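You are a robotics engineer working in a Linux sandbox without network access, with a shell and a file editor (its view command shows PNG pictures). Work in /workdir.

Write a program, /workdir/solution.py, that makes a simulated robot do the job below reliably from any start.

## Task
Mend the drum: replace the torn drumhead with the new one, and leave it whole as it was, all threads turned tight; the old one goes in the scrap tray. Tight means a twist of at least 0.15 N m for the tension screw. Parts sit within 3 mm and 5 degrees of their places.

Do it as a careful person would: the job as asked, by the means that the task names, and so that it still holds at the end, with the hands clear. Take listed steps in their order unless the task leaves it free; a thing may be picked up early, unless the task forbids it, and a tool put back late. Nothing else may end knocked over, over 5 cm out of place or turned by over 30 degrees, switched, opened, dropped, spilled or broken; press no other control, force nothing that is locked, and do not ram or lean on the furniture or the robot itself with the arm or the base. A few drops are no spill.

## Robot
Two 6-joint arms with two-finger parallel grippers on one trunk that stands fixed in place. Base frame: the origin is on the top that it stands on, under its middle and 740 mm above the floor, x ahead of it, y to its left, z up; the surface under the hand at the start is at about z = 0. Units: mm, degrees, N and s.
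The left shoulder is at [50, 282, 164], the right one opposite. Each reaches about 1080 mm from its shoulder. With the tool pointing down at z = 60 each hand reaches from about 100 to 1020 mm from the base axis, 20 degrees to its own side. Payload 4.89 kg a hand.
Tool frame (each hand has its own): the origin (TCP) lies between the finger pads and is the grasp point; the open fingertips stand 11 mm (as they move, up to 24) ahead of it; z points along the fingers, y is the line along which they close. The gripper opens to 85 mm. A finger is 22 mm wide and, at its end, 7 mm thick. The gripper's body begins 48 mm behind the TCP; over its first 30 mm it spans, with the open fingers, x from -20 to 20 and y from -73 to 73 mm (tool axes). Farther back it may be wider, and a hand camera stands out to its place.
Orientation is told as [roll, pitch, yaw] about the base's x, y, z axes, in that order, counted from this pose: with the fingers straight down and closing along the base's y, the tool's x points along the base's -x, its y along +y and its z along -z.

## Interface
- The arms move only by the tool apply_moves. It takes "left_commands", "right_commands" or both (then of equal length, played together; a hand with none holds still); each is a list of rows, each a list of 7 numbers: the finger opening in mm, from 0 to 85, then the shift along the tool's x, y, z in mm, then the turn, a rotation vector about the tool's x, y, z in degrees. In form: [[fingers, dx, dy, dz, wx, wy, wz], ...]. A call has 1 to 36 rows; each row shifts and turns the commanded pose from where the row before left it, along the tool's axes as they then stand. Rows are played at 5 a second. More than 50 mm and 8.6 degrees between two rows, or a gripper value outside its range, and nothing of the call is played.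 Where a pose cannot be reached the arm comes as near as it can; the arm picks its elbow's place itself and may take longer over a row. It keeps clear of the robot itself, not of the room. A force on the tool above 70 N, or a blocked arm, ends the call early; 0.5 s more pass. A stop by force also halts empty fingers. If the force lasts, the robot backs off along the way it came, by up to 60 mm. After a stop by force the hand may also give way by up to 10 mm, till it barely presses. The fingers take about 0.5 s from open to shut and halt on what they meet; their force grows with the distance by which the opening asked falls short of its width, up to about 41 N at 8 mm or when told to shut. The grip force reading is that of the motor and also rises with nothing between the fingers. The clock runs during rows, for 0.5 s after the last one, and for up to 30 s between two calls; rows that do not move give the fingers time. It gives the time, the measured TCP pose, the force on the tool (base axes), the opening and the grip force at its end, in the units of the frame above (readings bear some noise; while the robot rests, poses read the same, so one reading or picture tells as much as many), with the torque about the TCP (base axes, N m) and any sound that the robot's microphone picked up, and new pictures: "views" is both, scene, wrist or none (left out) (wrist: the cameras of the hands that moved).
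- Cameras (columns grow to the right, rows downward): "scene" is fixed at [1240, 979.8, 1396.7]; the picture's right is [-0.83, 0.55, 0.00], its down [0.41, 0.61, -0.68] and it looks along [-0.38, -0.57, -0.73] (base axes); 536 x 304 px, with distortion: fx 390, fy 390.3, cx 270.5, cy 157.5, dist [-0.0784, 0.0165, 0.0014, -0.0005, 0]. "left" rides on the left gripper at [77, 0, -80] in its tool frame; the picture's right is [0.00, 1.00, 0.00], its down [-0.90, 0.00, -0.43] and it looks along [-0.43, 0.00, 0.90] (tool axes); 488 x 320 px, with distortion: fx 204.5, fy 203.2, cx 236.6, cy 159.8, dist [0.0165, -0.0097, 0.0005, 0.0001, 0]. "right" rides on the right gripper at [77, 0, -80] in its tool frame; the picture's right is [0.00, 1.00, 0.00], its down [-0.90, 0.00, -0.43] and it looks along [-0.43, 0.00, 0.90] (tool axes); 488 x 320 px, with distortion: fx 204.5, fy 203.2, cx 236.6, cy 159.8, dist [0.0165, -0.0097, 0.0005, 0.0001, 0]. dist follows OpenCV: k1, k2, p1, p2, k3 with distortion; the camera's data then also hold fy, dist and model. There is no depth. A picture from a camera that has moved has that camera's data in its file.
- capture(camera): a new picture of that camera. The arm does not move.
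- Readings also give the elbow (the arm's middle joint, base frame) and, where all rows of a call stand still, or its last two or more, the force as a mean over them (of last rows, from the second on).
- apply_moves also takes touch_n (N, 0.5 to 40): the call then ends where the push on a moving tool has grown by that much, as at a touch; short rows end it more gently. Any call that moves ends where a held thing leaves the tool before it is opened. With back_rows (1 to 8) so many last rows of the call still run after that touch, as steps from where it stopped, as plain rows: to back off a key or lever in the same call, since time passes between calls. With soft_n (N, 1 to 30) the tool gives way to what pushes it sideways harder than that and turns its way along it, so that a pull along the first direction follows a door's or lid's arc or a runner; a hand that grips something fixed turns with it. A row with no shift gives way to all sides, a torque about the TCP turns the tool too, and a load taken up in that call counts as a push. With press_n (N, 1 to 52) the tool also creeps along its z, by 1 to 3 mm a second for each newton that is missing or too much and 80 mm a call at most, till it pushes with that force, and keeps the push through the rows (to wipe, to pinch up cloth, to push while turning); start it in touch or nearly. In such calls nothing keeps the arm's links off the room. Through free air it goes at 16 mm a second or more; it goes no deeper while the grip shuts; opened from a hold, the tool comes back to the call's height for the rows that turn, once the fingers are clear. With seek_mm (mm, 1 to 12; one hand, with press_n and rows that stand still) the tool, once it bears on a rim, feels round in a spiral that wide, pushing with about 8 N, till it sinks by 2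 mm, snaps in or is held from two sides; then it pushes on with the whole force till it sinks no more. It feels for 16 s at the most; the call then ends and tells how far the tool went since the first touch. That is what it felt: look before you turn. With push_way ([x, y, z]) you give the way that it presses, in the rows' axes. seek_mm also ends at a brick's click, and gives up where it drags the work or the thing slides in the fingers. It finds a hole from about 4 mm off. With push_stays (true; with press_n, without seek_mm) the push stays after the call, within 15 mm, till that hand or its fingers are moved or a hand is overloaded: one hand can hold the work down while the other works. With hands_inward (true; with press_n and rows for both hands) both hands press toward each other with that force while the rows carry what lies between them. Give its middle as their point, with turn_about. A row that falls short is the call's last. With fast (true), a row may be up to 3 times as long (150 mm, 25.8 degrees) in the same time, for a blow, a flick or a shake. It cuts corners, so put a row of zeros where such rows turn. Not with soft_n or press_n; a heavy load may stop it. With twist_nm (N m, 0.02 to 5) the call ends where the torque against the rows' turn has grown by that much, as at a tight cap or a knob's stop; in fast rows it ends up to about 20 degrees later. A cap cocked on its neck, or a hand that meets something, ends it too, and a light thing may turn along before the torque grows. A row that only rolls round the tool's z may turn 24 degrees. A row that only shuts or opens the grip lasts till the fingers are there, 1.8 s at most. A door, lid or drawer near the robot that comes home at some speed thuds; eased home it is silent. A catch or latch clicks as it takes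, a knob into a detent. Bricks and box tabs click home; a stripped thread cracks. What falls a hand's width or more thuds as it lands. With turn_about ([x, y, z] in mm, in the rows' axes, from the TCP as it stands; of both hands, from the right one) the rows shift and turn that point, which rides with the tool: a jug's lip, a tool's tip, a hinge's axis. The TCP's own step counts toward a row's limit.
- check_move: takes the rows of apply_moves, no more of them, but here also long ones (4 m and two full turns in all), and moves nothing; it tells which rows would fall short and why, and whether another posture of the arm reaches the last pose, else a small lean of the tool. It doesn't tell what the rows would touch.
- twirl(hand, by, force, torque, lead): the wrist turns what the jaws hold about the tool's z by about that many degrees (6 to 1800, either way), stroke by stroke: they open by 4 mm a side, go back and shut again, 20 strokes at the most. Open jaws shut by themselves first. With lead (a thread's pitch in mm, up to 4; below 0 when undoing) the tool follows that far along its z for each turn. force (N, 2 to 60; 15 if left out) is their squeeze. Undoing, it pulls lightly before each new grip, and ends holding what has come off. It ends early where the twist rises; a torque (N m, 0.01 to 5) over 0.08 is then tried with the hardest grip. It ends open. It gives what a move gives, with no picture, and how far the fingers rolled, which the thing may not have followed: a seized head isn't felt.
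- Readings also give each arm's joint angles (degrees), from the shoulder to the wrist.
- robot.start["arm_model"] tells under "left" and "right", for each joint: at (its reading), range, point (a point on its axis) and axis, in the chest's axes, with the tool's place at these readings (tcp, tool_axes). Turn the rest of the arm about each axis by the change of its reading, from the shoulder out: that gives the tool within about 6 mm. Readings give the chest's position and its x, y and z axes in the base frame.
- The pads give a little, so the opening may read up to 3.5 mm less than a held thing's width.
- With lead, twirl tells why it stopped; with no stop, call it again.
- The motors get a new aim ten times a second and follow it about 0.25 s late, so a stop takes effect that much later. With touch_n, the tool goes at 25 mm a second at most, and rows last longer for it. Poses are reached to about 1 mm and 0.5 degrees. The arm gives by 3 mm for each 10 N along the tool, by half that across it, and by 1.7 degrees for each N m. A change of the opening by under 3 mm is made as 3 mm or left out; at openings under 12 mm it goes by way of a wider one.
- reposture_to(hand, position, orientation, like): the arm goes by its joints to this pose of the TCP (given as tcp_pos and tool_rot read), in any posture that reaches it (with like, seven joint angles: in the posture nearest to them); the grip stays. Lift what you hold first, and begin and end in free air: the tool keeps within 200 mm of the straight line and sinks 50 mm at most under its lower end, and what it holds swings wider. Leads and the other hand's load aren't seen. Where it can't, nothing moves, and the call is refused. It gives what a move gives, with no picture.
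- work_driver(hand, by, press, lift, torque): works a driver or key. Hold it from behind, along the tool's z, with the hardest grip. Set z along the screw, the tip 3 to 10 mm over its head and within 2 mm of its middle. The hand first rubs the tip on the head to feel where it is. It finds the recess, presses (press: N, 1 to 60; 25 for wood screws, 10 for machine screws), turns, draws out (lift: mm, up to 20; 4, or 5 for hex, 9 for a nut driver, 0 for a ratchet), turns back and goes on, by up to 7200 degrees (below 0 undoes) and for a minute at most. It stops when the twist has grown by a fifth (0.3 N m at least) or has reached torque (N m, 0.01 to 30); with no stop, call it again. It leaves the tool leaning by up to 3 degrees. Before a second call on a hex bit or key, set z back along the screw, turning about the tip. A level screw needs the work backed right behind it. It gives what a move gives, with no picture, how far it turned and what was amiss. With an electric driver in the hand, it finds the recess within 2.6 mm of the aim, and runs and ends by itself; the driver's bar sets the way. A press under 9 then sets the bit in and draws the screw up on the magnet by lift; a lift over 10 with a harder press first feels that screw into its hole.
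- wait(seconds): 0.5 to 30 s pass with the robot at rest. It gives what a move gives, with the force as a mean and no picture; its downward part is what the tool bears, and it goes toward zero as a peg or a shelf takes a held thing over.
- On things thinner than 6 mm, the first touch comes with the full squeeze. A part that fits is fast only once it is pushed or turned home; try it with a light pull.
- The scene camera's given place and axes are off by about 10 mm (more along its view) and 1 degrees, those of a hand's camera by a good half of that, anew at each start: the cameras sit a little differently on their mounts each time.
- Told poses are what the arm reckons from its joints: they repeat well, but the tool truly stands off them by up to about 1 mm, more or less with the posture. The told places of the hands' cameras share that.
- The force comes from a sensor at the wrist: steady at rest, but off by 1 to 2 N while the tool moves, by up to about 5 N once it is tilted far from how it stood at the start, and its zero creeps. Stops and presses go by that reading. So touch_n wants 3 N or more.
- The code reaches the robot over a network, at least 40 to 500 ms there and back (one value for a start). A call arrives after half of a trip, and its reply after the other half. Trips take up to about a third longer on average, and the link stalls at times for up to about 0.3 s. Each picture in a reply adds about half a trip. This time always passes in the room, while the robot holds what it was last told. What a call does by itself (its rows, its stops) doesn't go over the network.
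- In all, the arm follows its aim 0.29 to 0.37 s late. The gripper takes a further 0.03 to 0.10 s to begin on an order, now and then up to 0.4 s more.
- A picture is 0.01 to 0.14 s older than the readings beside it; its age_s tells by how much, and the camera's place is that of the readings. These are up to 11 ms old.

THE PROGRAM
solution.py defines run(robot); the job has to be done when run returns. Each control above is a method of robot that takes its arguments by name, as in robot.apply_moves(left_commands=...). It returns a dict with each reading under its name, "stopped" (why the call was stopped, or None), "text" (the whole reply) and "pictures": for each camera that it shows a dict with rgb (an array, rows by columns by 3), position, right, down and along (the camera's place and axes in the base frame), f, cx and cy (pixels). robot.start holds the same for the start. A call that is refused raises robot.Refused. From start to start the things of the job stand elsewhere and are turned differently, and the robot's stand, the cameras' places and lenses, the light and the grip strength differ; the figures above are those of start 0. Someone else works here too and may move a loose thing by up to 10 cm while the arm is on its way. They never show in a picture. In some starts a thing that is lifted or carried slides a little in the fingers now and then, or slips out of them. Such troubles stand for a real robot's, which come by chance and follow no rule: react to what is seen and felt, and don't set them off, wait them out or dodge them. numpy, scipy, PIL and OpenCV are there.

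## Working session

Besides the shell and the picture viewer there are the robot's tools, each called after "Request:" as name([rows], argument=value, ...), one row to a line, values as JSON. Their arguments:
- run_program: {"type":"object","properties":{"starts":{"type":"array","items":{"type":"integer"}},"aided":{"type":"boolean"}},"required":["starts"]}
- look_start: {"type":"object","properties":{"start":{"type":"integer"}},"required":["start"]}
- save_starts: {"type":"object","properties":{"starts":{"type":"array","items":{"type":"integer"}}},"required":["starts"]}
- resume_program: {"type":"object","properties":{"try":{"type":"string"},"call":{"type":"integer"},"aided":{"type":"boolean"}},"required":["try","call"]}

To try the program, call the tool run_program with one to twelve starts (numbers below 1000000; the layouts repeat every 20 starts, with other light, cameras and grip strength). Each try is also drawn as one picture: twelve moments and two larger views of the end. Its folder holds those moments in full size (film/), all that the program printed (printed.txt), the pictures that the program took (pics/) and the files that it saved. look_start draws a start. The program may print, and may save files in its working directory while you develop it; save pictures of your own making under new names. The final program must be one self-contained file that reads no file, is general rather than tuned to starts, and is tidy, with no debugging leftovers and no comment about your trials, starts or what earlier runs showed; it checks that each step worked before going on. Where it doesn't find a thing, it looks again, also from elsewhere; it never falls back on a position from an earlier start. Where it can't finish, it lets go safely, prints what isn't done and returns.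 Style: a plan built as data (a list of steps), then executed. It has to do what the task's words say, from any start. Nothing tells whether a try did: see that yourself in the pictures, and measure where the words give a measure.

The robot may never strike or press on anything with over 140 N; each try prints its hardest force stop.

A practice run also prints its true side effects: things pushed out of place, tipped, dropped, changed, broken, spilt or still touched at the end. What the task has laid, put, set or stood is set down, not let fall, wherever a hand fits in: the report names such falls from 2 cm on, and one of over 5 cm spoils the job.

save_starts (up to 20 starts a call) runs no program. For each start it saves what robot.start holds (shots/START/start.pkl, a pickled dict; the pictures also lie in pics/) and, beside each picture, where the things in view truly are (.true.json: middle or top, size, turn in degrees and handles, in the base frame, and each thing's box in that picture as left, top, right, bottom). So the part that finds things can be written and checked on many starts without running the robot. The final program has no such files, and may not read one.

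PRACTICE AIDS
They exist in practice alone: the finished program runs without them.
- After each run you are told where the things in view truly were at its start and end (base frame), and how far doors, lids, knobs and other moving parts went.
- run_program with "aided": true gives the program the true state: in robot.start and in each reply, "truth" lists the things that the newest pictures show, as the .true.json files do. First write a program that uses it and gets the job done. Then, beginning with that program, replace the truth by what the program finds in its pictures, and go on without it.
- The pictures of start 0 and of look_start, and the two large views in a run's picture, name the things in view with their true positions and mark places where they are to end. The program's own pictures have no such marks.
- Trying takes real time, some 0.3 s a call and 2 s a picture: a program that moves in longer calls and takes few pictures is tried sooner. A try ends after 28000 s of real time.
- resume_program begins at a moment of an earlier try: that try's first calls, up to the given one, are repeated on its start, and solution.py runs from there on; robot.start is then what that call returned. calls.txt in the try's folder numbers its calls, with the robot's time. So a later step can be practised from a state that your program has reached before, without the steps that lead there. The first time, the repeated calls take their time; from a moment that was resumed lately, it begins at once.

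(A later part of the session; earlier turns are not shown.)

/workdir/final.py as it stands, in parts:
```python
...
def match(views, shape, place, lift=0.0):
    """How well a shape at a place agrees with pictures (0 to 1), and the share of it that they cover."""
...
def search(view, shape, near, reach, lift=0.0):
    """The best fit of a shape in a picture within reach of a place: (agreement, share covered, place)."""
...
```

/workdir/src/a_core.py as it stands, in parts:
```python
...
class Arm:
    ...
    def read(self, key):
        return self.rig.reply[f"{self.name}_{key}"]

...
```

```bash
cd /workdir; cat dev/dry.py src/dev.py lg.py res.py ed.py dev/vis.py; ls runs | tail -30
```

```text
"""dry.py [n variants] [layouts..]: the whole plan with ideal seeing and feeling"""
import vis,sys,types,traceback
from vis import *
G=vis.__dict__
def layout(s,variant):
    rng=np.random.default_rng(1000*s+variant); P={n:tp(s,n) for n in TN}; P['leaflet']=np.array(LEAF[s],float)
    if variant:
        for n in TN: P[n]+=rng.normal(0,1.5,3)*[1,1,.3]
    if variant>1:
        for _ in range(200):
            n=rng.choice(list(TN)); q=P[n]+rng.uniform(30,100)*heading(rng.uniform(0,360))+[0,0,rng.uniform(-15,15)]
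            g=gaps_on_table(q,P); g.pop(n); r={'drum':104,'new head':112,'tray':125,'stand':70}[n]
            if min(g.values())>r+8: P[n]=q; P['moved']=n; break
    return P
class FV:
    def __init__(s,arm): s.p=arm.aim[:3]+axes(arm.aim)@[77,0,-80]; s.picture={'position':s.p}; s.mount=np.zeros(6)
    def camera(s): return s.p,None
def dry(a):
    s,variant=a; P=layout(s,variant); moved=P.pop('moved',''); log=[]; worst={}
    class R: start=Rb.start; Refused=KeyError
    J=Job(R); Arm_pose=Arm.pose; Arm.pose=property(lambda s:s.aim.copy()); step=['']; stats={'n':0}
    def play(self,paths,grips=None,**o):
        n=max(map(len,paths.values())); stats['n']+=1
        for arm,g in (grips or {}).items(): arm.grip=arm.grip if g is None else g
        for i in range(n):
            for arm,ps in paths.items(): arm.aim=np.array(ps[min(i,len(ps)-1)])
            if 'leaflet' in J.places and (i%3==0 or i==n-1):
                B={arm:limbs(arm,arm.aim) for arm in J.arms}
                for arm in paths:
                    r=min(J.room(arm,arm.aim),room_between(*B.values()))
                    if r<worst.get(step[0],(5,))[0]: worst[step[0]]=(round(r),arm.name,np.round(arm.aim).tolist())
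        return True
    Rig.play=play; Bench.view=lambda self,arm:FV(arm)
    def find(self,arm,name,shape,yaw=None):
        if name in P and name!='drum': self.places[name]=P[name].copy()
        G['search']=lambda v,sh,near,*a:(1,1,self.places[name].copy()); return _find(self,arm,name,shape,yaw)
    Bench.find=find
    def survey(self):
        self.together({arm: pose([560, -arm.side * 220, 420], 0) for arm in self.arms}); self.places.update({k:v.copy() for k,v in P.items()})
        G['search']=lambda v,sh,near,*a:(1,1,near)
        for arm in (self.right,self.left): self.tune_camera(arm,[])
    G.update(refine=lambda v,sh,p,*a,**k:(np.array(p,float),0),match=lambda *a:(1,1),pinpoint=lambda v,sh,n,*a:(1,at(n,0)),clutter=lambda *a:0,calibrate=lambda *a:0)
    Arm.opening=property(lambda s:24 if 'screw' in step[0] else 4.8); Job.squeeze=lambda *a:8; Job.holds_fast=lambda *a:'put in' in step[0]
    tw=itertools.count(); Arm.twist=property(lambda s:0.2*next(tw)); Job.lower_hoop=lambda self,arm,z:(arm.go(raised(arm.aim,z+HOOP_GRIP)),0)[1]
    Job.turn=lambda self,arm,by,*a,**k:(arm.roll(arm.aim[5]+by),'tighten' not in step[0])[1]
    res='ok'
    for name,action,*args in PLAN:
        step[0]=name
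        try: (survey if action is Job.survey else action)(J,*args)
        except Trouble as e:
            tb=traceback.extract_tb(e.__traceback__); res=f'FAIL {name}: {e} '+'>'.join(t.name for t in tb[1:])
            t=e.__traceback__
            while t.tb_next: t=t.tb_next
            loc=t.tb_frame.f_locals; res+=' '+str({k:np.round(loc[k]).tolist() for k in('start','end','point') if k in loc}); break
    Arm.pose=Arm_pose
    return f"{s}.{variant} {moved} {res} {'shift %d'%apart(J.drum_stood,J.drum_goal) if hasattr(J,'drum_goal') else ''} hoop {np.round(J.places.get('hoop',[0,0])[:2]).tolist()} {worst or ''}"
_find=Bench.find
_sd=Job.slide_drum
def sd(self,goal):
    self.__dict__.setdefault('drum_goal',goal); _sd(self,goal)
Job.slide_drum=sd
LEAF={s:(*LY[s][:2],0) if not isinstance(LY[s],(int,float)) else (200,LY[s],0) for s in range(20)}
if __name__=='__main__':
    vs=eval(sys.argv[1]); ls=list(map(int,sys.argv[2:])) or range(20)
    with ProcessPoolExecutor(2,max_tasks_per_child=None) as ex:
        for r in ex.map(dry,[(s,v) for v in vs for s in ls]): print(r,flush=True)

# ---- development hooks
import pickle, time, traceback
TRUTH={}
class Spy:
    def __init__(s,robot):
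        s.r=robot; s.start=robot.start; s.Refused=robot.Refused; s.n=0; s.last=robot.start; s.note(robot.start); s.log=open('log.txt','w'); s.k=0
    def note(s,r):
        new={}
        for t in r.get('truth') or []:
            if 'centre' in t: new.setdefault(t['name'],[]).append(t)
        TRUTH.update(new)
    def say(s,*a): print(*a,file=s.log,flush=True)
    def apply_moves(s,**k):
        L=s.last=s.r.apply_moves(**k); s.n+=1
        ex=[l.replace('the force on the tool changed by as much as was asked','TOUCH').split('; the commanded')[0][:200] for l in L['text'].split('\n') if not l.startswith(('left_','right_','chest','time')) and 'joints allow' not in l and 'so far' not in l]
        for h in('left','right'):
            if h+'_commands' in k:
                s.say(f"#{s.n} t={L['time_s']} {h[0]}",L[h+'_tcp_pos'],L[h+'_tool_rot'],'F',L.get(h+'_mean force',L[h+'_contact_force']),'T',L[h+'_torque'],'o',L[h+'_opening'],L[h+'_grasp_force'],{a:b for a,b in k.items() if 'commands' not in a} or '',*[('!! ' if 'TOUCH' not in e and 'torque grew' not in e else '')+e for e in ex])
        return L
    def capture(s,camera):
        r=s.r.capture(camera=camera); s.n+=1; s.note(r); s.pic=r
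        return r
def r1(a): return np.round(np.asarray(a,float),1).tolist()
_view=Bench.view
def view(self,arm):
    v=_view(self,arm); S=self.robot; name=f'v{S.n:04d}{arm.name[0]}'
    state={k:getattr(self,k,None) for k in('screws','hole_of','hoop','old_head','new_head','places','hold')}
    pickle.dump(dict(pic=v.picture,truth=S.pic.get('truth'),mount=v.mount.copy(),state=state,aim=arm.aim,pose=arm.pose,step=getattr(S,'step','')),open(name+'.pkl','wb'))
    S.say(f'#{S.n} view',name,[(t['name'].split()[-1][-4:] if 'head' not in t['name'] else t['name'][:3],t['centre'],t['yaw'],t['tilt']) for t in S.pic.get('truth') or [] if 'centre' in t and 'leaf' not in t['name'] and t['name']!='drumhead stand'])
    return v
Bench.view=view
_search=search
def search(view,shape,near,reach,lift=0.0):
    f=_search(view,shape,near,reach,lift)
    if reach in(8,10,150): SPY.say('   fit',reach,round(f[0],2),round(f[1],2),r1(f[2]),'was',r1(near))
    return f
_pin=pinpoint
def pinpoint(view,shape,near,lift=0.0):
    f=_pin(view,shape,near,lift); SPY.say('   pin',len(shape.points),round(f[0],2),r1(f[1][:2]),'off',r1(f[1][:2]-near[:2])); return f
_cal=calibrate
def calibrate(views,marks,starts):
    r=_cal(views,marks,starts); SPY.say('   calibrated',round(r,2),r1(views[0].mount),len(starts)); return r
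_pc=plan_clasp
def plan_clasp(*a,**k):
    r=_pc(*a,**k); SPY.say('   clasp',r[0],r[1],list(r[2].values())); return r
_attempt=attempt
def attempt(job,name,action,*a):
    S=job.robot; S.step=name; S.say('== STEP',name,'call',S.n,{k:r1(v) for k,v in job.places.items()} if 'reach' in name else '')
    pickle.dump(dict(n=S.n,state={k:(getattr(v,'name',v) if k=='holder' else v) for k,v in job.__dict__.items() if k not in('robot','reply','left','right','arms','mounts')},mounts=[job.mounts[x] for x in job.arms]),open('state_'+name.replace(' ','_')+'.pkl','wb'))
    def act(job,*a):
        try: action(job,*a)
        except Exception as e: S.say('!! TROUBLE',repr(e)); raise
    return _attempt(job,name,act,*a)
_run=run
def run(robot):
    global SPY
    SPY=Spy(robot); t0=time.process_time()
    try: _run(SPY)
    except Exception: traceback.print_exc(); SPY.say('!! CRASH',traceback.format_exc())
    print('time',SPY.last['time_s'],'calls',SPY.n,'cpu',round(time.process_time()-t0))
import sys,re,glob
"""lg.py RUN 'step text' [from to] [-v only views/fits]"""
L=open(glob.glob(f'runs/{sys.argv[1]}/log.txt')[0]).read().split('\n')
a=[x for x in sys.argv[2:] if not x.startswith('--')]
if a and a[0]:
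    i=[k for k,l in enumerate(L) if l.startswith('== STEP') and a[0] in l][0]; j=([k for k,l in enumerate(L) if l.startswith('== STEP') and k>i]+[len(L)])[0]; L=L[i:j]
if '--v' in sys.argv: L=[l for l in L if ' t=' not in l or '!!' in l]
if '--m' in sys.argv: L=[l for l in L if ' view ' not in l]
for l in L[int(a[1]) if len(a)>1 else 0:int(a[2]) if len(a)>2 else None]:
    l=re.sub(r"[\[\],'(){}]",'',l); l=re.sub(r'(\d)\.0\b',r'\1',l); l=l.replace('the torque grew by the amount asked','TWIST').replace('stopped in row','row').replace(' hand:','')
    l=re.sub(r' T (\S+) (\S+) ',' T ',l) if '--t' not in sys.argv else l
    print(l[:int(230 if ' view ' in l else 170)])
"""res.py RUN 'step' [experiment.py]: build solution.py that goes on from that step; prints the call number"""
import sys,glob,pickle,base64,subprocess,numpy as np
run,step=sys.argv[1:3]
f=glob.glob(f'runs/{run}/state_*{step.replace(" ","_")}*.pkl'); assert len(f)==1,f
d=pickle.load(open(f[0],'rb')); name=f[0].split('state_')[1][:-4].replace('_',' ')
def plain(x):
    if isinstance(x,np.ndarray): return f'np.array({x.tolist()})'
    if isinstance(x,dict): return '{'+','.join(f'{k!r}:{plain(v)}' for k,v in x.items())+'}'
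    if isinstance(x,(tuple,list)): return '('+''.join(plain(v)+',' for v in x)+')'
    if isinstance(x,np.generic): return repr(x.item())
    return repr(x)
open('v/resume.py','w').write(f'''
_init=Job.__init__
def init(self,robot):
    _init(self,robot); self.__dict__.update({plain(d['state'])})
    self.holder=getattr(self,self.holder) if self.holder else None
    for a,m in zip(self.arms,{plain(d['mounts'])}): self.mounts[a][:]=m
    robot.n={d['n']}
Job.__init__=init
PLAN=PLAN[[s[0] for s in PLAN].index({name!r}):]
''')
subprocess.run(['./mk.sh','src/dev.py','v/resume.py',*sys.argv[3:]]); print('call',d['n'])
def sub(f,a,b,n=1):
    f='/workdir/src/'+f; s=open(f).read(); assert s.count(a)>=1,(f,a); open(f,'w').write(s.replace(a,b) if n==0 else s.replace(a,b,n))
def span(f,a,b,new):
    f='/workdir/src/'+f; s=open(f).read(); i=s.index(a); j=s.index(b,i); open(f,'w').write(s[:i]+new+s[j:])
import pickle,time,glob,sys,re
sys.path.insert(0,'/workdir')
from tools_view import mont
exec(''.join(open(f).read() for f in sorted(glob.glob('/workdir/src/[a-z]_*.py'))))
from kin import truth
from kin2 import LY
from concurrent.futures import ProcessPoolExecutor
np.set_printoptions(precision=2,suppress=True,linewidth=170)
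def load(f,mount=None):
    d=pickle.load(open(f if f.endswith('.pkl') else '/workdir/runs/'+f+'.pkl','rb')); v=View(d['pic'],d.get('mount',np.zeros(6)) if mount is None else mount); v.truth=d.get('truth'); v.d=d; return v
def tru(v,name):
    t=[t for t in v.truth if t['name']==name and 'centre' in t][0]; return np.array([*t['centre'][:2],t['yaw']],float)
TN={'drum':('small drum',45),'new head':('new drumhead',0),'stand':('screw stand',-90),'tray':('scrap tray',0)}
def tp(s,n):
    t=truth(s%20)[TN[n][0]]; return np.array([*t['centre'][:2],t['yaw']+TN[n][1]],float)
def draw(v,shapes,s=3):
    im=cv2.resize(v.picture['rgb'][...,::-1],None,fx=s,fy=s,interpolation=cv2.INTER_CUBIC)
    for sh in shapes:
        for u,ok in zip(v.project(sh.points),v.sees(sh)):
            if ok and abs(u).max()<2000: cv2.circle(im,tuple(np.round((u+.5)*s-.5).astype(int)),1,(0,255,0),-1)
    return im
STARTS=[1,3,5,6,8,9,10,11,13,17,18,19]
class Rb: start=pickle.load(open('/workdir/shots/0/start.pkl','rb'))
010_start3
010_start5
010_start6
010_start8
010_start9
011_start0
012_start0
013_start0
014_start0
015_start0
016_start0
017_start0
018_start0
018_start1
018_start23
018_start8
019_start0
020_start0
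021_start0
022_start0
023_start20
023_start21
023_start22
023_start23
023_start24
023_start25
023_start26
023_start27
023_start28
023_start29
```

```bash
cd /workdir; for s in 20 22 23 26; do echo "--- $s"; cat runs/023_start$s/printed.txt | tail -8; grep -c . runs/023_start$s/log.txt; grep -n '!!' runs/023_start$s/log.txt | cut -c1-260 | sed 's/.*!!/!!/' | sort | uniq -c | head; done; python lg.py 023_start20 'put in screw 1'
```

```text
--- 20
The drum is mended.
time 1400.3 calls 623 cpu 40
721
--- 22
The drum is mended.
time 1657.8 calls 707 cpu 39
805
--- 23
The drum is mended.
time 1434.0 calls 674 cpu 41
772
--- 26
The drum is mended.
time 1440.4 calls 617 cpu 39
711
== STEP put in screw 1 call 310 
#311 t=751.9 l 460.5 27.8 230.4 -0.1 0 -99.2 F -0.1 -0.7 -0.2 T 0 o 24.8 0.1 
#312 view v0312l drum 575 -76 50 92 0 new 576 -75 92 104 0 hoop 576 -76 102 91 0 crew 443 68 41 -56 2 crew 538 53 41 -54 1 crew 396 76 41 -54 2 crew 490 60 41 -63 2 tor 470 288 14 102 0 tand 467 64 23 81 0 tray 467 286 14 83 0
   fit 150 0.72 1 468.1 63.4 -9.2 was 467.2 63.7 -9.2
#313 t=754 l 398.7 74.4 228.9 0.4 -0.3 -99 F -0.2 -0.4 0.2 T -0.02 o 37.9 0 
#314 t=760.6 l 398.6 73.8 84.2 -0.2 0 -99 F 0.1 -0.1 0.2 T 0.01 o 37.9 0.1 touch_n: 5
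#315 t=761.6 l 399.3 74.8 84.2 -0.2 0 -99.6 F -0.5 -0.5 -0.1 T -0.01 o 37.9 0 
#316 t=762.6 l 398.9 75 83.9 0.2 -0.2 -99 F -0.3 -0.5 0.3 T -0.01 o 37.9 0 
#317 t=764 l 398.9 74.9 83.8 0.2 -0.2 -99 F -0.26 -0.42 0.22 T -0.01 o 23.9 46.8 
#318 t=765.9 l 398.5 74.8 129.1 0.2 -0.2 -99 F 0 -0.6 -1.1 T -0.02 o 23.9 46.8 
#319 t=768.6 l 572.9 -91 230.4 0.2 -0.2 -99 F -0.4 -0.7 -0.5 T -0.03 o 23.9 47.4 
#320 view v0320l drum 575 -76 50 92 0 new 576 -75 92 104 0 hoop 576 -76 102 91 0 crew 446 68 41 -58 1 crew 541 52 41 -56 1 crew 573 -90 189 -54 0 crew 493 60 41 -63 1 tor 470 288 14 102 0 tand 469 64 23 81 0
   pin 25 0.98 572.6 -92.6 off -0.5 -1.3
#321 t=770.4 l 570.1 -108.5 284.8 0 0 -99 F -0.6 -0.6 -0.7 T -0.02 o 23.9 47.5 
#322 view v0322l drum 575 -76 50 92 0 new 576 -75 92 104 0 hoop 576 -76 102 91 0 crew 446 68 41 -58 1 crew 541 52 41 -56 1 crew 570 -108 244 -54 0 crew 493 60 41 -63 1 tor 470 288 14 102 0 tand 469 64 23 81 0
   fit 150 0.79 1 575.7 -76.4 -43.6 was 575.9 -76.3 -43.7
#323 t=777.5 l 645.8 -143 231.2 -0.1 -0.2 125.7 F -0.7 -0.3 -0.5 T -0.01 o 23.9 46.6 
#324 t=780.1 l 645.8 -143.3 187.9 -0.3 0.3 125.6 F -0.4 -0.5 -0.3 T 0 o 23.9 46.7 touch_n: 5
#325 t=781.1 l 645.7 -144.4 187.2 -0.1 -0.3 125.6 F -0.3 -0.6 -0.5 T 0 o 23.9 47.1 
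#326 t=782.5 l 645.8 -144.3 187.4 -0.1 -0.2 125.6 F -0.44 -0.44 -0.44 T 0 o 23.9 47.3 
#327 t=787.1 l 645.9 -144.1 159 -0.1 -0.2 125.6 F -0.4 -0.8 -0.6 T -0.02 o 23.9 46.4 touch_n: 3.5
#328 t=788.1 l 646.7 -143.4 158.6 0.4 -0.1 125.6 F -0.8 -0.7 -0.6 T -0.01 o 23.9 46.9 
#329 t=789.1 l 646.3 -143.5 158.6 -0.2 0.2 125.6 F -0.5 -0.4 -1 T -0.01 o 23.9 46.5 
#330 t=792.1 l 645.8 -142.8 145.2 -0.3 0.1 125.6 F -0.3 0.1 0.2 T 0 o 23.9 46.7 touch_n: 3.5 row 12 left TOUCH
#331 t=794.5 l 644.9 -142.4 143.7 0.1 -0.1 65.7 F 1.1 2.6 3.7 T -0.01 o 23.9 46.9 press_n: 4
#332 t=795.9 l 644.5 -143.5 145.4 0.2 0.3 66 F -0.2 -0.2 -0.7 T -0.02 o 23.9 47 
#333 t=797.4 l 644.6 -143.4 145.5 0.2 0.3 66 F -0.41 -0.43 -0.71 T -0.02 o 23.9 47.3 
#334 t=799.8 l 645.9 -143.3 148.3 0.2 0.3 125.7 F -0.2 -0.8 -0.9 T -0.04 o 23.9 46.4 
#335 t=801 l 647.5 -143.3 149.2 -0.1 0 126.1 F -0.7 -0.6 -0.9 T -0.02 o 23.9 46.7 
#336 t=802 l 648.7 -143.1 149 0.1 -0.3 125.5 F -2.4 0.4 -0.4 T -0.01 o 23.9 46.7 
#337 t=803.7 l 648.2 -143.1 146.3 0 -0.1 125.5 F -0.7 -0.2 -0.2 T -0.01 o 23.9 46.9 touch_n: 3.5 row 5 left TOUCH
#338 t=806.1 l 646.8 -142.1 144.7 0.1 0 65.7 F -1.4 0.7 3.9 T -0.01 o 23.9 47.1 press_n: 4
#339 t=807.5 l 647.8 -143.1 146.5 0.1 0 65.7 F 0 -0.6 -0.8 T -0.03 o 23.9 46.9 
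#340 t=808.9 l 647.8 -143.1 146.5 0.1 0 65.7 F -0.04 -0.48 -0.82 T -0.03 o 23.9 47.2 
#341 t=811.3 l 648.2 -143.1 149.1 0.1 0.3 125.7 F -0.7 0.3 -1.6 T -0.02 o 23.9 46.7 
#342 t=812.3 l 648 -141.8 150 0.2 -0.2 125.7 F -0.1 -0.2 -1.1 T -0.02 o 23.9 47 
#343 t=813.3 l 647 -141.4 149.6 -0.2 0 125.7 F 0 -0.8 -0.7 T -0.02 o 23.9 47.1 
#344 t=814.3 l 647.1 -141.6 150.3 -0.2 0 125.7 F -0.1 -0.6 -1.2 T -0.02 o 23.9 46.4 
#345 t=816.5 l 646.8 -142 144.4 -0.1 0 125.7 F -0.4 -0.7 -0.1 T 0.01 o 23.9 47.1 touch_n: 3.5 row 8 left TOUCH
#346 t=818.9 l 646.4 -141.5 140 0.1 -0.1 65.5 F -1.6 0 3.6 T 0.03 o 23.9 46.8 press_n: 4
#347 t=820.3 l 646.4 -141.5 140.1 0.1 -0.1 65.6 F -0.1 -0.9 -2.3 T -0.02 o 23.9 46.9 
#348 t=821.7 l 646.4 -141.5 140.1 0.1 -0.1 65.7 F -0.04 -0.57 -2.89 T -0.02 o 23.9 46.7 
#349 t=823.1 l 646.3 -141.5 140 0.1 -0.1 65.7 F -1 0.1 3 T -0.02 o 23.9 46.7 
#350 t=824.7 l 646.6 -141.5 137 0.1 -0.1 65.7 F -0.42 0 1.23 T 0.02 o 37.7 0.1 
#351 t=825.7 l 647 -140.5 139.2 0.1 -0.1 65.7 F -0.3 -0.5 -0.4 T 0 o 37.7 0 
#352 t=827.1 l 646.6 -140 139.2 0.2 0.2 125.8 F -0.2 -0.3 -0.2 T -0.01 o 37.7 0 
#353 t=828.1 l 646.8 -139.9 140.9 0.2 0.2 125.7 F -0.1 -0.6 -0.4 T -0.01 o 37.7 0 
#354 t=829.5 l 646.7 -140.2 140.9 0.2 0.2 125.7 F -0.21 -1.63 -0.38 T -0.05 o 23.9 46.7 
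#355 t=835.1 l 647.5 -140 140 -0.1 -0.2 165.6 F 0 0.5 1.9 T 0.02 o 23.9 46.5 twist_nm: 0.1
#356 t=836.5 l 647.2 -139.7 139.4 -0.1 -0.2 165.5 F 0.04 -0.39 0.11 T 0.01 o 37.7 0 
#357 t=837.5 l 646.8 -139.5 140.4 -0.1 -0.2 165.5 F 0.1 -0.4 -0.4 T 0 o 37.7 0 
#358 t=841.1 l 647 -139.7 140.4 -0.2 -0.1 125.7 F 0 -0.5 -0.6 T 0.01 o 37.7 0 
#359 t=842.5 l 647.3 -139.6 140.6 -0.4 -0.1 125.7 F 1.18 -0.11 -0.08 T 0 o 24.8 47 
#360 t=847 l 647.4 -140.6 139.8 -0.1 -0.1 165.7 F 1.1 0 1.9 T 0.01 o 24.8 47 twist_nm: 0.1
#361 t=848.4 l 647.3 -140.5 138.7 -0.1 -0.1 165.6 F 0.03 -0.2 -0.13 T -0.01 o 38.4 0.1 
#362 t=849.4 l 647.4 -140.6 139.6 -0.1 -0.1 165.6 F -0.2 -0.2 -0.7 T -0.01 o 38.4 0.2 
#363 t=853 l 647.4 -140.6 139.3 0.1 -0.1 125.8 F 0.1 -0.2 -0.6 T 0.01 o 38.4 0 
#364 t=854 l 647.1 -140.4 141.5 0.1 -0.2 125.7 F 0.2 -0.5 -0.5 T -0.01 o 38.4 0.1 
#365 t=855.4 l 647.1 -140 141.5 0 0.3 125.7 F 1.1 -0.66 -0.74 T -0.01 o 24.8 47 
#366 t=859.4 l 647.1 -140.1 140.4 0 0 165.7 F 0.6 -0.1 -0.6 T 0 o 24.8 46.9 twist_nm: 0.1
#367 t=860.8 l 647.1 -140.1 140.4 0 0 165.7 F 0.32 -0.28 -0.62 T -0.01 o 38.4 0 
#368 t=861.8 l 647 -140.1 141.4 0 0 165.7 F 0.3 -0.4 -0.8 T -0.01 o 38.4 0 
#369 t=865.4 l 647.1 -140.2 141.2 -0.1 0 125.8 F 0.1 -0.6 -0.9 T -0.02 o 38.4 0 
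#370 t=866.8 l 647.5 -140 141.5 -0.2 0 125.8 F 0.72 -0.11 -0.2 T -0.01 o 23.9 46.7 
#371 t=871.2 l 647 -140.4 140.5 0.1 0 165.5 F 0.4 -0.2 1.9 T 0.02 o 23.9 46.4 twist_nm: 0.1
#372 t=872.6 l 647.1 -140.4 139.5 0.1 0 165.4 F 0.04 -0.4 0.3 T 0 o 37.9 0 
#373 t=873.6 l 647.2 -140.2 140.7 0.1 0 165.4 F -0.1 -0.7 -0.1 T 0.01 o 37.9 0.2 
#374 t=877.2 l 646.9 -140 140.7 0 0 125.6 F 0.1 -0.5 -0.7 T -0.02 o 37.9 0 
#375 t=878.6 l 647.1 -139.9 140.9 -0.1 0 125.6 F 0.68 -0.43 -0.17 T -0.02 o 24.8 46.9 
#376 t=883.4 l 646.5 -140.3 139.8 0 -0.1 165.3 F -1.8 -3 2 T 0.01 o 24.8 47.1 twist_nm: 0.1
#377 t=884.8 l 647 -139.4 138.9 0 -0.1 165.8 F -0.22 -0.9 0.01 T -0.01 o 38.4 0.3 
#378 t=885.9 l 647 -139.7 139.9 0 -0.1 165.8 F 0.1 -0.4 -0.2 T -0.01 o 38.4 0.1 
#379 t=889.5 l 647.3 -139.8 140 0 0.1 125.6 F 0.1 -0.2 -0.8 T 0 o 38.4 0 
#380 t=890.4 l 646.5 -140.5 140.8 0 0.1 125.5 F 0.3 -0.6 -0.6 T 0.01 o 38.4 0 
#381 t=892.2 l 646.6 -140.5 141 0 0.1 125.5 F 0.2 -0.79 -0.55 T 0.01 o 24.8 47.1 
#382 t=895.9 l 646.8 -140.3 140.4 0 0 165.5 F 0.1 0 -0.4 T 0.03 o 24.8 46.9 twist_nm: 0.1
#383 t=897.3 l 646.8 -140.3 140.4 0 0 165.5 F 0.19 -0.38 -0.59 T 0.01 o 38.4 0.1 
```

```bash
cd /workdir; python lg.py 023_start20 'tighten screw 1'; ls runs/023_start20 | grep -v '^v0' | grep -v state_
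```

```text
== STEP tighten screw 1 call 547 
#548 t=1269.4 l 546.2 -62.8 305.8 0.3 0.1 159 F -0.5 -0.7 -0.8 T -0.04 o 38.4 0.1 
#549 view v0549l drum 576 -75 50 92 0 new 576 -74 92 104 0 hoop 576 -74 102 92 0 crew 505 -9 94 -8 0 crew 510 -145 94 -16 0 crew 646 -140 94 -9 0 crew 641 -4 94 -4 0 tor 470 288 14 102 0 tand 470 64 23 81 0
   fit 150 0.79 1 575.9 -74.5 -43 was 575.5 -74.4 -42.5
#550 t=1278 l 633.5 -130.9 238.8 0 0 85.2 F -0.6 -0.2 -0.8 T 0 o 38.4 0.1 
#551 t=1279.8 l 646.2 -140.3 229.1 0 -0.1 125.9 F -0.6 0 -0.7 T -0.02 o 38.4 0.1 
#552 t=1284.1 l 646.3 -140.2 141.6 0 -0.1 125.8 F -0.5 -0.4 -0.6 T 0.02 o 38.4 0.1 touch_n: 5
#553 t=1285.5 l 646.1 -140.4 141.8 0.1 0 125.8 F -0.8 -0.71 -0.03 T 0.01 o 23.9 46.8 
#554 t=1289.7 l 645.8 -139.7 141.2 0 0.1 -60.9 F -1.1 -0.3 -0.6 T -0.16 o 23.9 46.6 twist_nm: 0.08 row 18 left TWIST
#555 t=1291.1 l 645.8 -139.7 141.2 0 0.1 -60.2 F -0.61 -0.27 -0.47 T 0 o 37.9 0 
#556 t=1293.5 l 645.8 -139.7 140.9 0.2 0 126.5 F -0.3 -0.6 -0.3 T -0.01 o 37.9 0 
#557 t=1294.9 l 645.7 -139.7 140.9 0.2 0 126.3 F -0.08 -0.5 -0.44 T -0.01 o 37.9 0.1 
#558 t=1296.3 l 645.8 -139.8 141.1 0.2 0 126.3 F -0.19 -0.62 -0.05 T -0.02 o 24.8 47 
#559 t=1297.3 l 645.8 -139.7 141.1 0.1 0 122.9 F 0 0 -0.2 T 0.15 o 24.4 46.8 
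#560 t=1298.3 l 645.8 -139.7 141.1 0.1 0 120.3 F -0.5 -0.1 -0.9 T 0.21 o 24.4 46.4 
#561 t=1299.3 l 645.8 -139.7 141.1 0.1 0 117.9 F 0.3 -0.4 -0.8 T 0.2 o 24.4 46.4 
#562 t=1300.3 l 645.8 -139.7 141.1 0.1 0 115.6 F -0.1 -0.5 -0.8 T 0.22 o 24.4 46.9 
#563 t=1301.3 l 645.9 -139.8 141.1 0.1 0 112.8 F -0.4 -0.2 -0.5 T 0.26 o 24.4 46 
#564 t=1302.4 l 645.9 -139.8 141.1 0.1 0 110.6 F -0.2 -0.4 -0.3 T 0.28 o 24.4 47.2 
#565 t=1303.8 l 645.9 -139.8 141.1 0.1 0 110.1 F -0.11 -0.26 -0.59 T 0.01 o 37.9 0.1 
calls.txt
film
film.png
log.txt
pics
printed.txt
solution.py
```

```bash
cd /workdir; cat > dev/scan.py <<'E'
"""scan.py RUNPREFIX: summary of each run's log"""
import sys,glob,re,ast,numpy as np
for d in sorted(glob.glob(f'/workdir/runs/{sys.argv[1]}*'),key=lambda s:int(s.split('start')[-1])):
    L=open(d+'/log.txt').read().split('\n'); out=[]; step=''; last={}; tries={}; tq=[]; fits={}; pins=[]; prev=None
    for l in L:
        if l.startswith('== STEP'): step=l[8:].split(' call')[0]
        elif l.startswith('   fit 150'):
            m=re.match(r'\s+fit 150 (\S+) (\S+) (\[.*?\]) was (\[.*\])',l); a,b=np.array(eval(m[3])),np.array(eval(m[4]))
            if np.hypot(*(a-b)[:2])>6: out.append(f'[{step}] moved {np.round(b).tolist()}->{np.round(a).tolist()} fit {m[1]}')
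            fits[step]=min(fits.get(step,1),float(m[1]))
        elif l.startswith('   pin'): pins.append(l.split()[2])
        elif '!!' in l: out.append(f'[{step}] {l.split()[0]} '+l[l.index('!!'):][:150])
        if 'press_n' in l: tries[step]=tries.get(step,0)+1
        m=re.search(r' T (\[.*?\]) o (\S+)',l)
        if m and step.startswith('tighten'):
            if float(m[2])<30: prev=eval(m[1])[2]; tq=[x for x in tq if x[0]!=step]+[(step,prev)]
    p=open(d+'/printed.txt').read().strip().split('\n')
    lo=min(fits,key=fits.get) if fits else ''
    print(d.split('/')[-1],'|',p[-2][:40] if len(p)>1 else '','|',p[-1][:40],'| starts',list(tries.values()),'tq',[x[1] for x in tq],'minfit',fits.get(lo),lo,'pin',' '.join(pins))
    for o in out[:int(sys.argv[2]) if len(sys.argv)>2 else 5]: print('     ',o)
E
python dev/scan.py 023 3; cat runs/023_start20/calls.txt | tail -3
```

```text
023_start20 | The drum is mended. | time 1400.3 calls 623 cpu 40 | starts [3, 1, 1, 1] tq [0.28, 0.3, 0.3, 0.29] minfit 0.65 put the torn head in the scrap tray pin 0.65 0.98 0.98 0.98 0.98
023_start21 | Not done: lay the hoop aside; put the to | time 703.2 calls 359 cpu 21 | starts [] tq [] minfit 0.72 lay the hoop aside pin 
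      [take out screw 4] moved [569.0, -150.0, -33.0]->[574.0, -154.0, -27.0] fit 0.74
      [lay the hoop aside] #348 !! the left upper arm leant on something, up to 16 N
      [lay the hoop aside] #349 !! the left upper arm leant on something, up to 20 N stopped in row 1 (left hand): TOUCH
023_start22 | The drum is mended. | time 1657.8 calls 707 cpu 39 | starts [4, 5, 1, 1] tq [0.27, 0.28, 0.28, 0.24] minfit 0.64 put the torn head in the scrap tray pin 0.66 0.95 0.97 0.94 0.83
023_start23 | The drum is mended. | time 1434.0 calls 674 cpu 41 | starts [6, 1, 1, 1] tq [0.3, 0.31, 0.3, 0.31] minfit 0.6 put the torn head in the scrap tray pin 0.74 0.94 0.93 0.94 0.98
023_start24 | Not done: take out screw 4; lay the hoop | time 407.4 calls 177 cpu 21 | starts [] tq [] minfit 0.65 take out screw 2 pin 
      [take out screw 4] !! !! TROUBLE Trouble('the left arm has no clear way')
      [take out screw 4] !! !! TROUBLE Trouble('the left arm has no clear way')
      [take out screw 4] !! !! TROUBLE Trouble('the left arm has no clear way')
023_start25 | Not done: lay the hoop aside; put the to | time 556.6 calls 231 cpu 22 | starts [] tq [] minfit 0.7 take out screw 3 pin 
      [lay the hoop aside] !! !! TROUBLE Trouble('the left arm has no clear way')
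      [lay the hoop aside] !! !! TROUBLE Trouble('the left arm has no clear way')
      [lay the hoop aside] !! !! TROUBLE Trouble('the left arm has no clear way')
023_start26 | The drum is mended. | time 1440.4 calls 617 cpu 39 | starts [1, 1, 1, 2] tq [0.28, 0.27, 0.28, 0.28] minfit 0.66 lay the hoop aside pin 0.63 0.97 0.96 0.95 0.97
023_start27 | Not done: seat the new head; put the hoo | time 715.7 calls 291 cpu 28 | starts [] tq [] minfit 0.65 lay the hoop aside pin 
      [seat the new head] !! !! TROUBLE Trouble('the right hand cannot get a view')
      [seat the new head] !! !! TROUBLE Trouble('the right hand cannot get a view')
      [seat the new head] !! !! TROUBLE Trouble('the right hand cannot get a view')
023_start28 | Not done: take out screw 1; take out scr | time 74.0 calls 36 cpu 18 | starts [] tq [] minfit 0.71 take out screw 1 pin 
      [take out screw 1] !! !! TROUBLE Trouble('the left arm has no clear way')
      [take out screw 1] !! !! TROUBLE Trouble('the left arm has no clear way')
      [take out screw 1] !! !! TROUBLE Trouble('the left arm has no clear way')
023_start29 | Not done: lay the hoop aside; put the to | time 612.2 calls 240 cpu 22 | starts [] tq [] minfit 0.72 take out screw 4 pin 
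      [lay the hoop aside] !! !! TROUBLE Trouble('the left arm has no clear way')
      [lay the hoop aside] !! !! TROUBLE Trouble('the left arm has no clear way')
      [lay the hoop aside] !! !! TROUBLE Trouble('the left arm has no clear way')
621 1394.8 s apply_moves
622 1396.3 s apply_moves
623 1400.3 s apply_moves
```

```bash
cd /workdir; python lg.py 023_start20 'put the hoop back' | tail -22;  python lg.py 023_start23 'put the hoop back' | tail -16; python lg.py 023_start23 'put in screw 1' --m | sed -n '10,62p' | grep -v 'T [^ ]* o [^ ]* [^ ]* $'
```

```text
#293 t=701.9 r 339.8 -287.7 400.3 0.1 0 -0.2 F 0 1.8 0.4 T 0 o 22 0.1 
#294 t=705.5 l 608 -74.8 268.7 0.2 0.4 0 F -0.5 -0.2 -0.2 T -0.03 o 22 0 
#295 view v0295l drum 575 -76 50 92 0 new 576 -75 92 104 0 hoop 231 270 10 91 0 crew 443 68 41 -56 2 crew 538 53 41 -54 1 crew 396 76 41 -54 2 crew 490 60 41 -63 2 tor 470 288 14 102 0 tand 467 64 23 81 0
   fit 150 0.74 1 575.6 -76.2 -43 was 574.9 -75.6 -42.9
#296 t=709.3 l 257.3 271.4 229.2 -0.1 -0.4 0.1 F -0.2 -0.9 -0.4 T -0.01 o 22 0.1 
#297 view v0297l drum 575 -76 50 92 0 new 576 -75 92 104 0 hoop 231 270 10 91 0 crew 443 68 41 -56 2 crew 538 53 41 -54 1 crew 396 76 41 -54 2 crew 490 60 41 -63 2 tor 470 288 14 102 0 tray 467 286 14 83 0 tand 467 64 23 81 0
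   fit 150 0.75 1 231.2 270.2 -43.9 was 230.7 270 -44.1
#298 t=713.2 l 313.3 271.9 229.8 0.4 -0.3 91.1 F -0.7 -0.3 -0.5 T -0.03 o 24.8 0.1 
#299 t=721.8 l 312.7 272.2 35.4 0.1 0 91.1 F -0.3 -0.2 0.4 T -0.01 o 24.8 0.1 touch_n: 5
#300 t=723.2 l 312.8 272.2 35.3 0.1 0 91.1 F -0.21 -0.34 0.65 T 0.03 o 4.8 44.4 
#301 t=725.2 l 312.7 272.4 65.4 -0.2 0 91.1 F -0.2 -0.4 -2.2 T -0.01 o 4.8 44.5 
#302 t=729.1 l 656.4 -74.7 229.9 0 0 91.7 F -0.5 0.2 -2.1 T 0.01 o 4.8 44.6 
#303 view v0303l drum 575 -76 50 92 0 new 576 -75 92 104 0 hoop 575 -77 203 91 2 crew 443 68 41 -56 2 crew 538 53 41 -54 1 crew 396 76 41 -54 2 crew 490 60 41 -63 2 tor 470 288 14 102 0 tand 467 64 23 81 0
   pin 32 0.65 644.8 -143.4 off 0.5 -0.5
#304 t=731.6 l 656.6 -74.4 229 0.1 0 91.7 F -0.3 -0.2 -2.2 T -0.03 o 4.8 44.4 
#305 t=736.5 l 657.1 -73.9 151.5 0.1 0 91.7 F -0.3 -0.4 -1.7 T 0.01 o 4.8 44.5 touch_n: 5
#306 t=737.5 l 657.1 -73.9 151.4 0.1 0 91.7 F -0.28 -0.34 -1.66 T 0.01 o 4.8 44.7 
#307 t=742.1 l 657.3 -73.9 127.4 0.2 0 91.7 F -0.5 0 -0.9 T 0.01 o 4.8 44.6 touch_n: 5 row 19 left TOUCH
#308 t=743.5 l 657.3 -73.9 127.5 0.2 0 91.7 F -0.51 -0.19 0 T 0.01 o 24.8 0.1 
#309 t=745.5 l 573.8 -44 283.5 -0.4 -0.2 91.7 F 0.1 -0.3 -0.4 T -0.02 o 24.8 0 
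#310 view v0310l drum 575 -76 50 92 0 new 576 -75 92 104 0 hoop 576 -76 102 91 0 crew 443 68 41 -56 2 crew 538 53 41 -54 1 crew 396 76 41 -54 2 crew 490 60 41 -63 2 tor 470 288 14 102 0 tand 467 64 23 81 0 tray 467 286 14 83 0
   fit 150 0.76 1 575.9 -76.3 -43.7 was 575.6 -76.2 -43
#318 t=730 l 624.8 -98.2 35.3 0 0.2 177.2 F -0.3 0.6 -0.6 T 0.02 o 24.8 0.1 
#319 t=731.6 l 624.7 -98.2 35.3 0 0.3 177.1 F -0.61 0.41 -0.19 T -0.03 o 4.8 35.4 
#320 t=733.5 l 624.8 -97.6 65.5 -0.1 0 177.2 F -0.2 0.3 -2.7 T 0.02 o 4.8 34.6 
#321 t=736.3 l 470.6 44.1 229.2 -0.1 0 177.2 F 0.1 0.2 -2.4 T 0.04 o 4.8 34.4 
#322 view v0322l drum 466 -38 50 87 0 new 466 -38 92 72 0 hoop 466 -38 202 87 1 crew 553 111 41 -129 2 crew 505 114 41 -114 1 crew 601 108 41 -49 2 crew 458 117 41 -118 2 tor 451 272 14 88 0 tand 530 113 23 86 0 tray 448 269 14 87
   pin 32 0.74 538.4 26.4 off 0.7 -0.2
#323 t=737.8 l 470.2 44.5 229.5 0.3 0.2 177.7 F 0.1 0.3 -2.3 T 0.03 o 4.8 34.2 
#324 t=741.7 l 469.7 44.3 151.6 0 0.1 178.2 F -0.4 0.4 -1.8 T 0.04 o 4.8 34.7 touch_n: 5
#325 t=742.6 l 470.8 43.8 151.1 0.1 -0.1 177.7 F -0.2 0.6 -2 T 0.02 o 4.8 35 
#326 t=743.6 l 470.7 43.7 151.5 -0.1 -0.1 177.7 F -0.1 0.3 -2.1 T 0.03 o 4.8 34.6 
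#327 t=744.5 l 470.7 43.7 151.5 -0.1 -0.1 177.7 F -0.21 0.41 -2.26 T 0.03 o 4.8 34 
#328 t=749 l 470.2 43.8 127.4 0.1 -0.1 177.7 F -0.4 0.1 -1.7 T 0.01 o 4.8 35 touch_n: 5 row 19 left TOUCH
#329 t=750.4 l 470.3 43.8 127.4 0.1 -0.1 177.7 F -0.25 0.25 -0.62 T 0.03 o 24.8 0 
#330 t=752.4 l 433.2 -37.1 283.6 -0.1 0.2 177.7 F -0.6 0.7 -0.4 T 0 o 24.8 0.1 
#331 view v0331l drum 466 -38 50 87 0 new 466 -39 92 72 0 hoop 466 -38 102 88 0 crew 553 111 41 -129 2 crew 505 114 41 -114 1 crew 601 108 41 -49 2 crew 458 117 41 -118 2 tor 451 272 14 88 0 tand 530 113 23 86 0 tray 448 269 14 87
   fit 150 0.76 1 467.8 -37.5 42.9 was 467 -37.8 42.4
   pin 25 0.94 465.4 -56.3 off -1.7 -3.4
   fit 150 0.73 1 465.4 -38.8 42.8 was 467.8 -37.5 42.9
#345 t=789.4 r 539.7 25.6 188.1 0.1 -0.1 -168.9 F 0 1.1 -0.6 T 0.02 o 24.8 36.5 touch_n: 5
#350 t=799.1 r 539.5 25.6 158.7 0.1 0 -168.9 F 0.2 0.6 -0.4 T 0.01 o 24.8 36.4 touch_n: 3.5
#352 t=804 r 539.6 25.7 142.7 -0.1 0.1 -168.9 F 2.7 4.1 -2.2 T 0.01 o 24.8 37.1 touch_n: 3.5 row 12 right TOUCH
#353 t=806.4 r 538.4 24 142.2 -0.3 -0.1 131.5 F 7 6 3.9 T 0.03 o 24.8 36.1 press_n: 4
#360 t=815.6 r 541.4 24.9 147.1 0 0.1 -168.8 F -0.9 0.4 0 T 0 o 24.8 37.2 touch_n: 3.5 row 3 right TOUCH
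#361 t=818 r 540.3 22.4 142.8 -0.1 -0.2 130.9 F 5.4 4.4 -0.9 T 0.03 o 24.8 37.2 press_n: 4
#368 t=827.3 r 540.6 26.9 148.4 -0.2 -0.1 -168.6 F -0.2 0.7 0.4 T 0 o 24.8 36.5 touch_n: 3.5 row 3 right TOUCH
#369 t=829.8 r 538.1 24.3 146.8 -0.1 0.5 131 F 2.2 0.5 2.9 T -0.01 o 24.8 37.1 press_n: 4
#376 t=839.6 r 538.2 26.9 148.4 -0.2 0 -168.9 F 0.3 0.8 0.7 T 0.02 o 24.8 36.7 touch_n: 3.5 row 6 right TOUCH
#377 t=842 r 536 24.2 148.2 -0.4 0 131.2 F 1.1 1.5 5 T 0 o 24.8 36.8 press_n: 4
#382 t=850 r 537.4 24.9 148.2 0.3 -0.2 -168.9 F 0.3 1.1 0.9 T -0.01 o 24.8 37.1 touch_n: 3.5 row 7 right TOUCH
#383 t=852.3 r 535.2 22.3 148.3 -0.6 -0.1 131.3 F 1 1 4.1 T -0.02 o 24.8 36.6 press_n: 4
#389 t=861.8 r 539 22.5 145.3 0 0.4 -168.6 F 1.2 1.2 -0.3 T 0 o 24.8 36.1 touch_n: 3.5 row 9 right TOUCH
#390 t=864.1 r 538 21 141.9 -0.3 -0.2 131.1 F 6.2 4.7 1.4 T 0.03 o 24.8 37 press_n: 4
```

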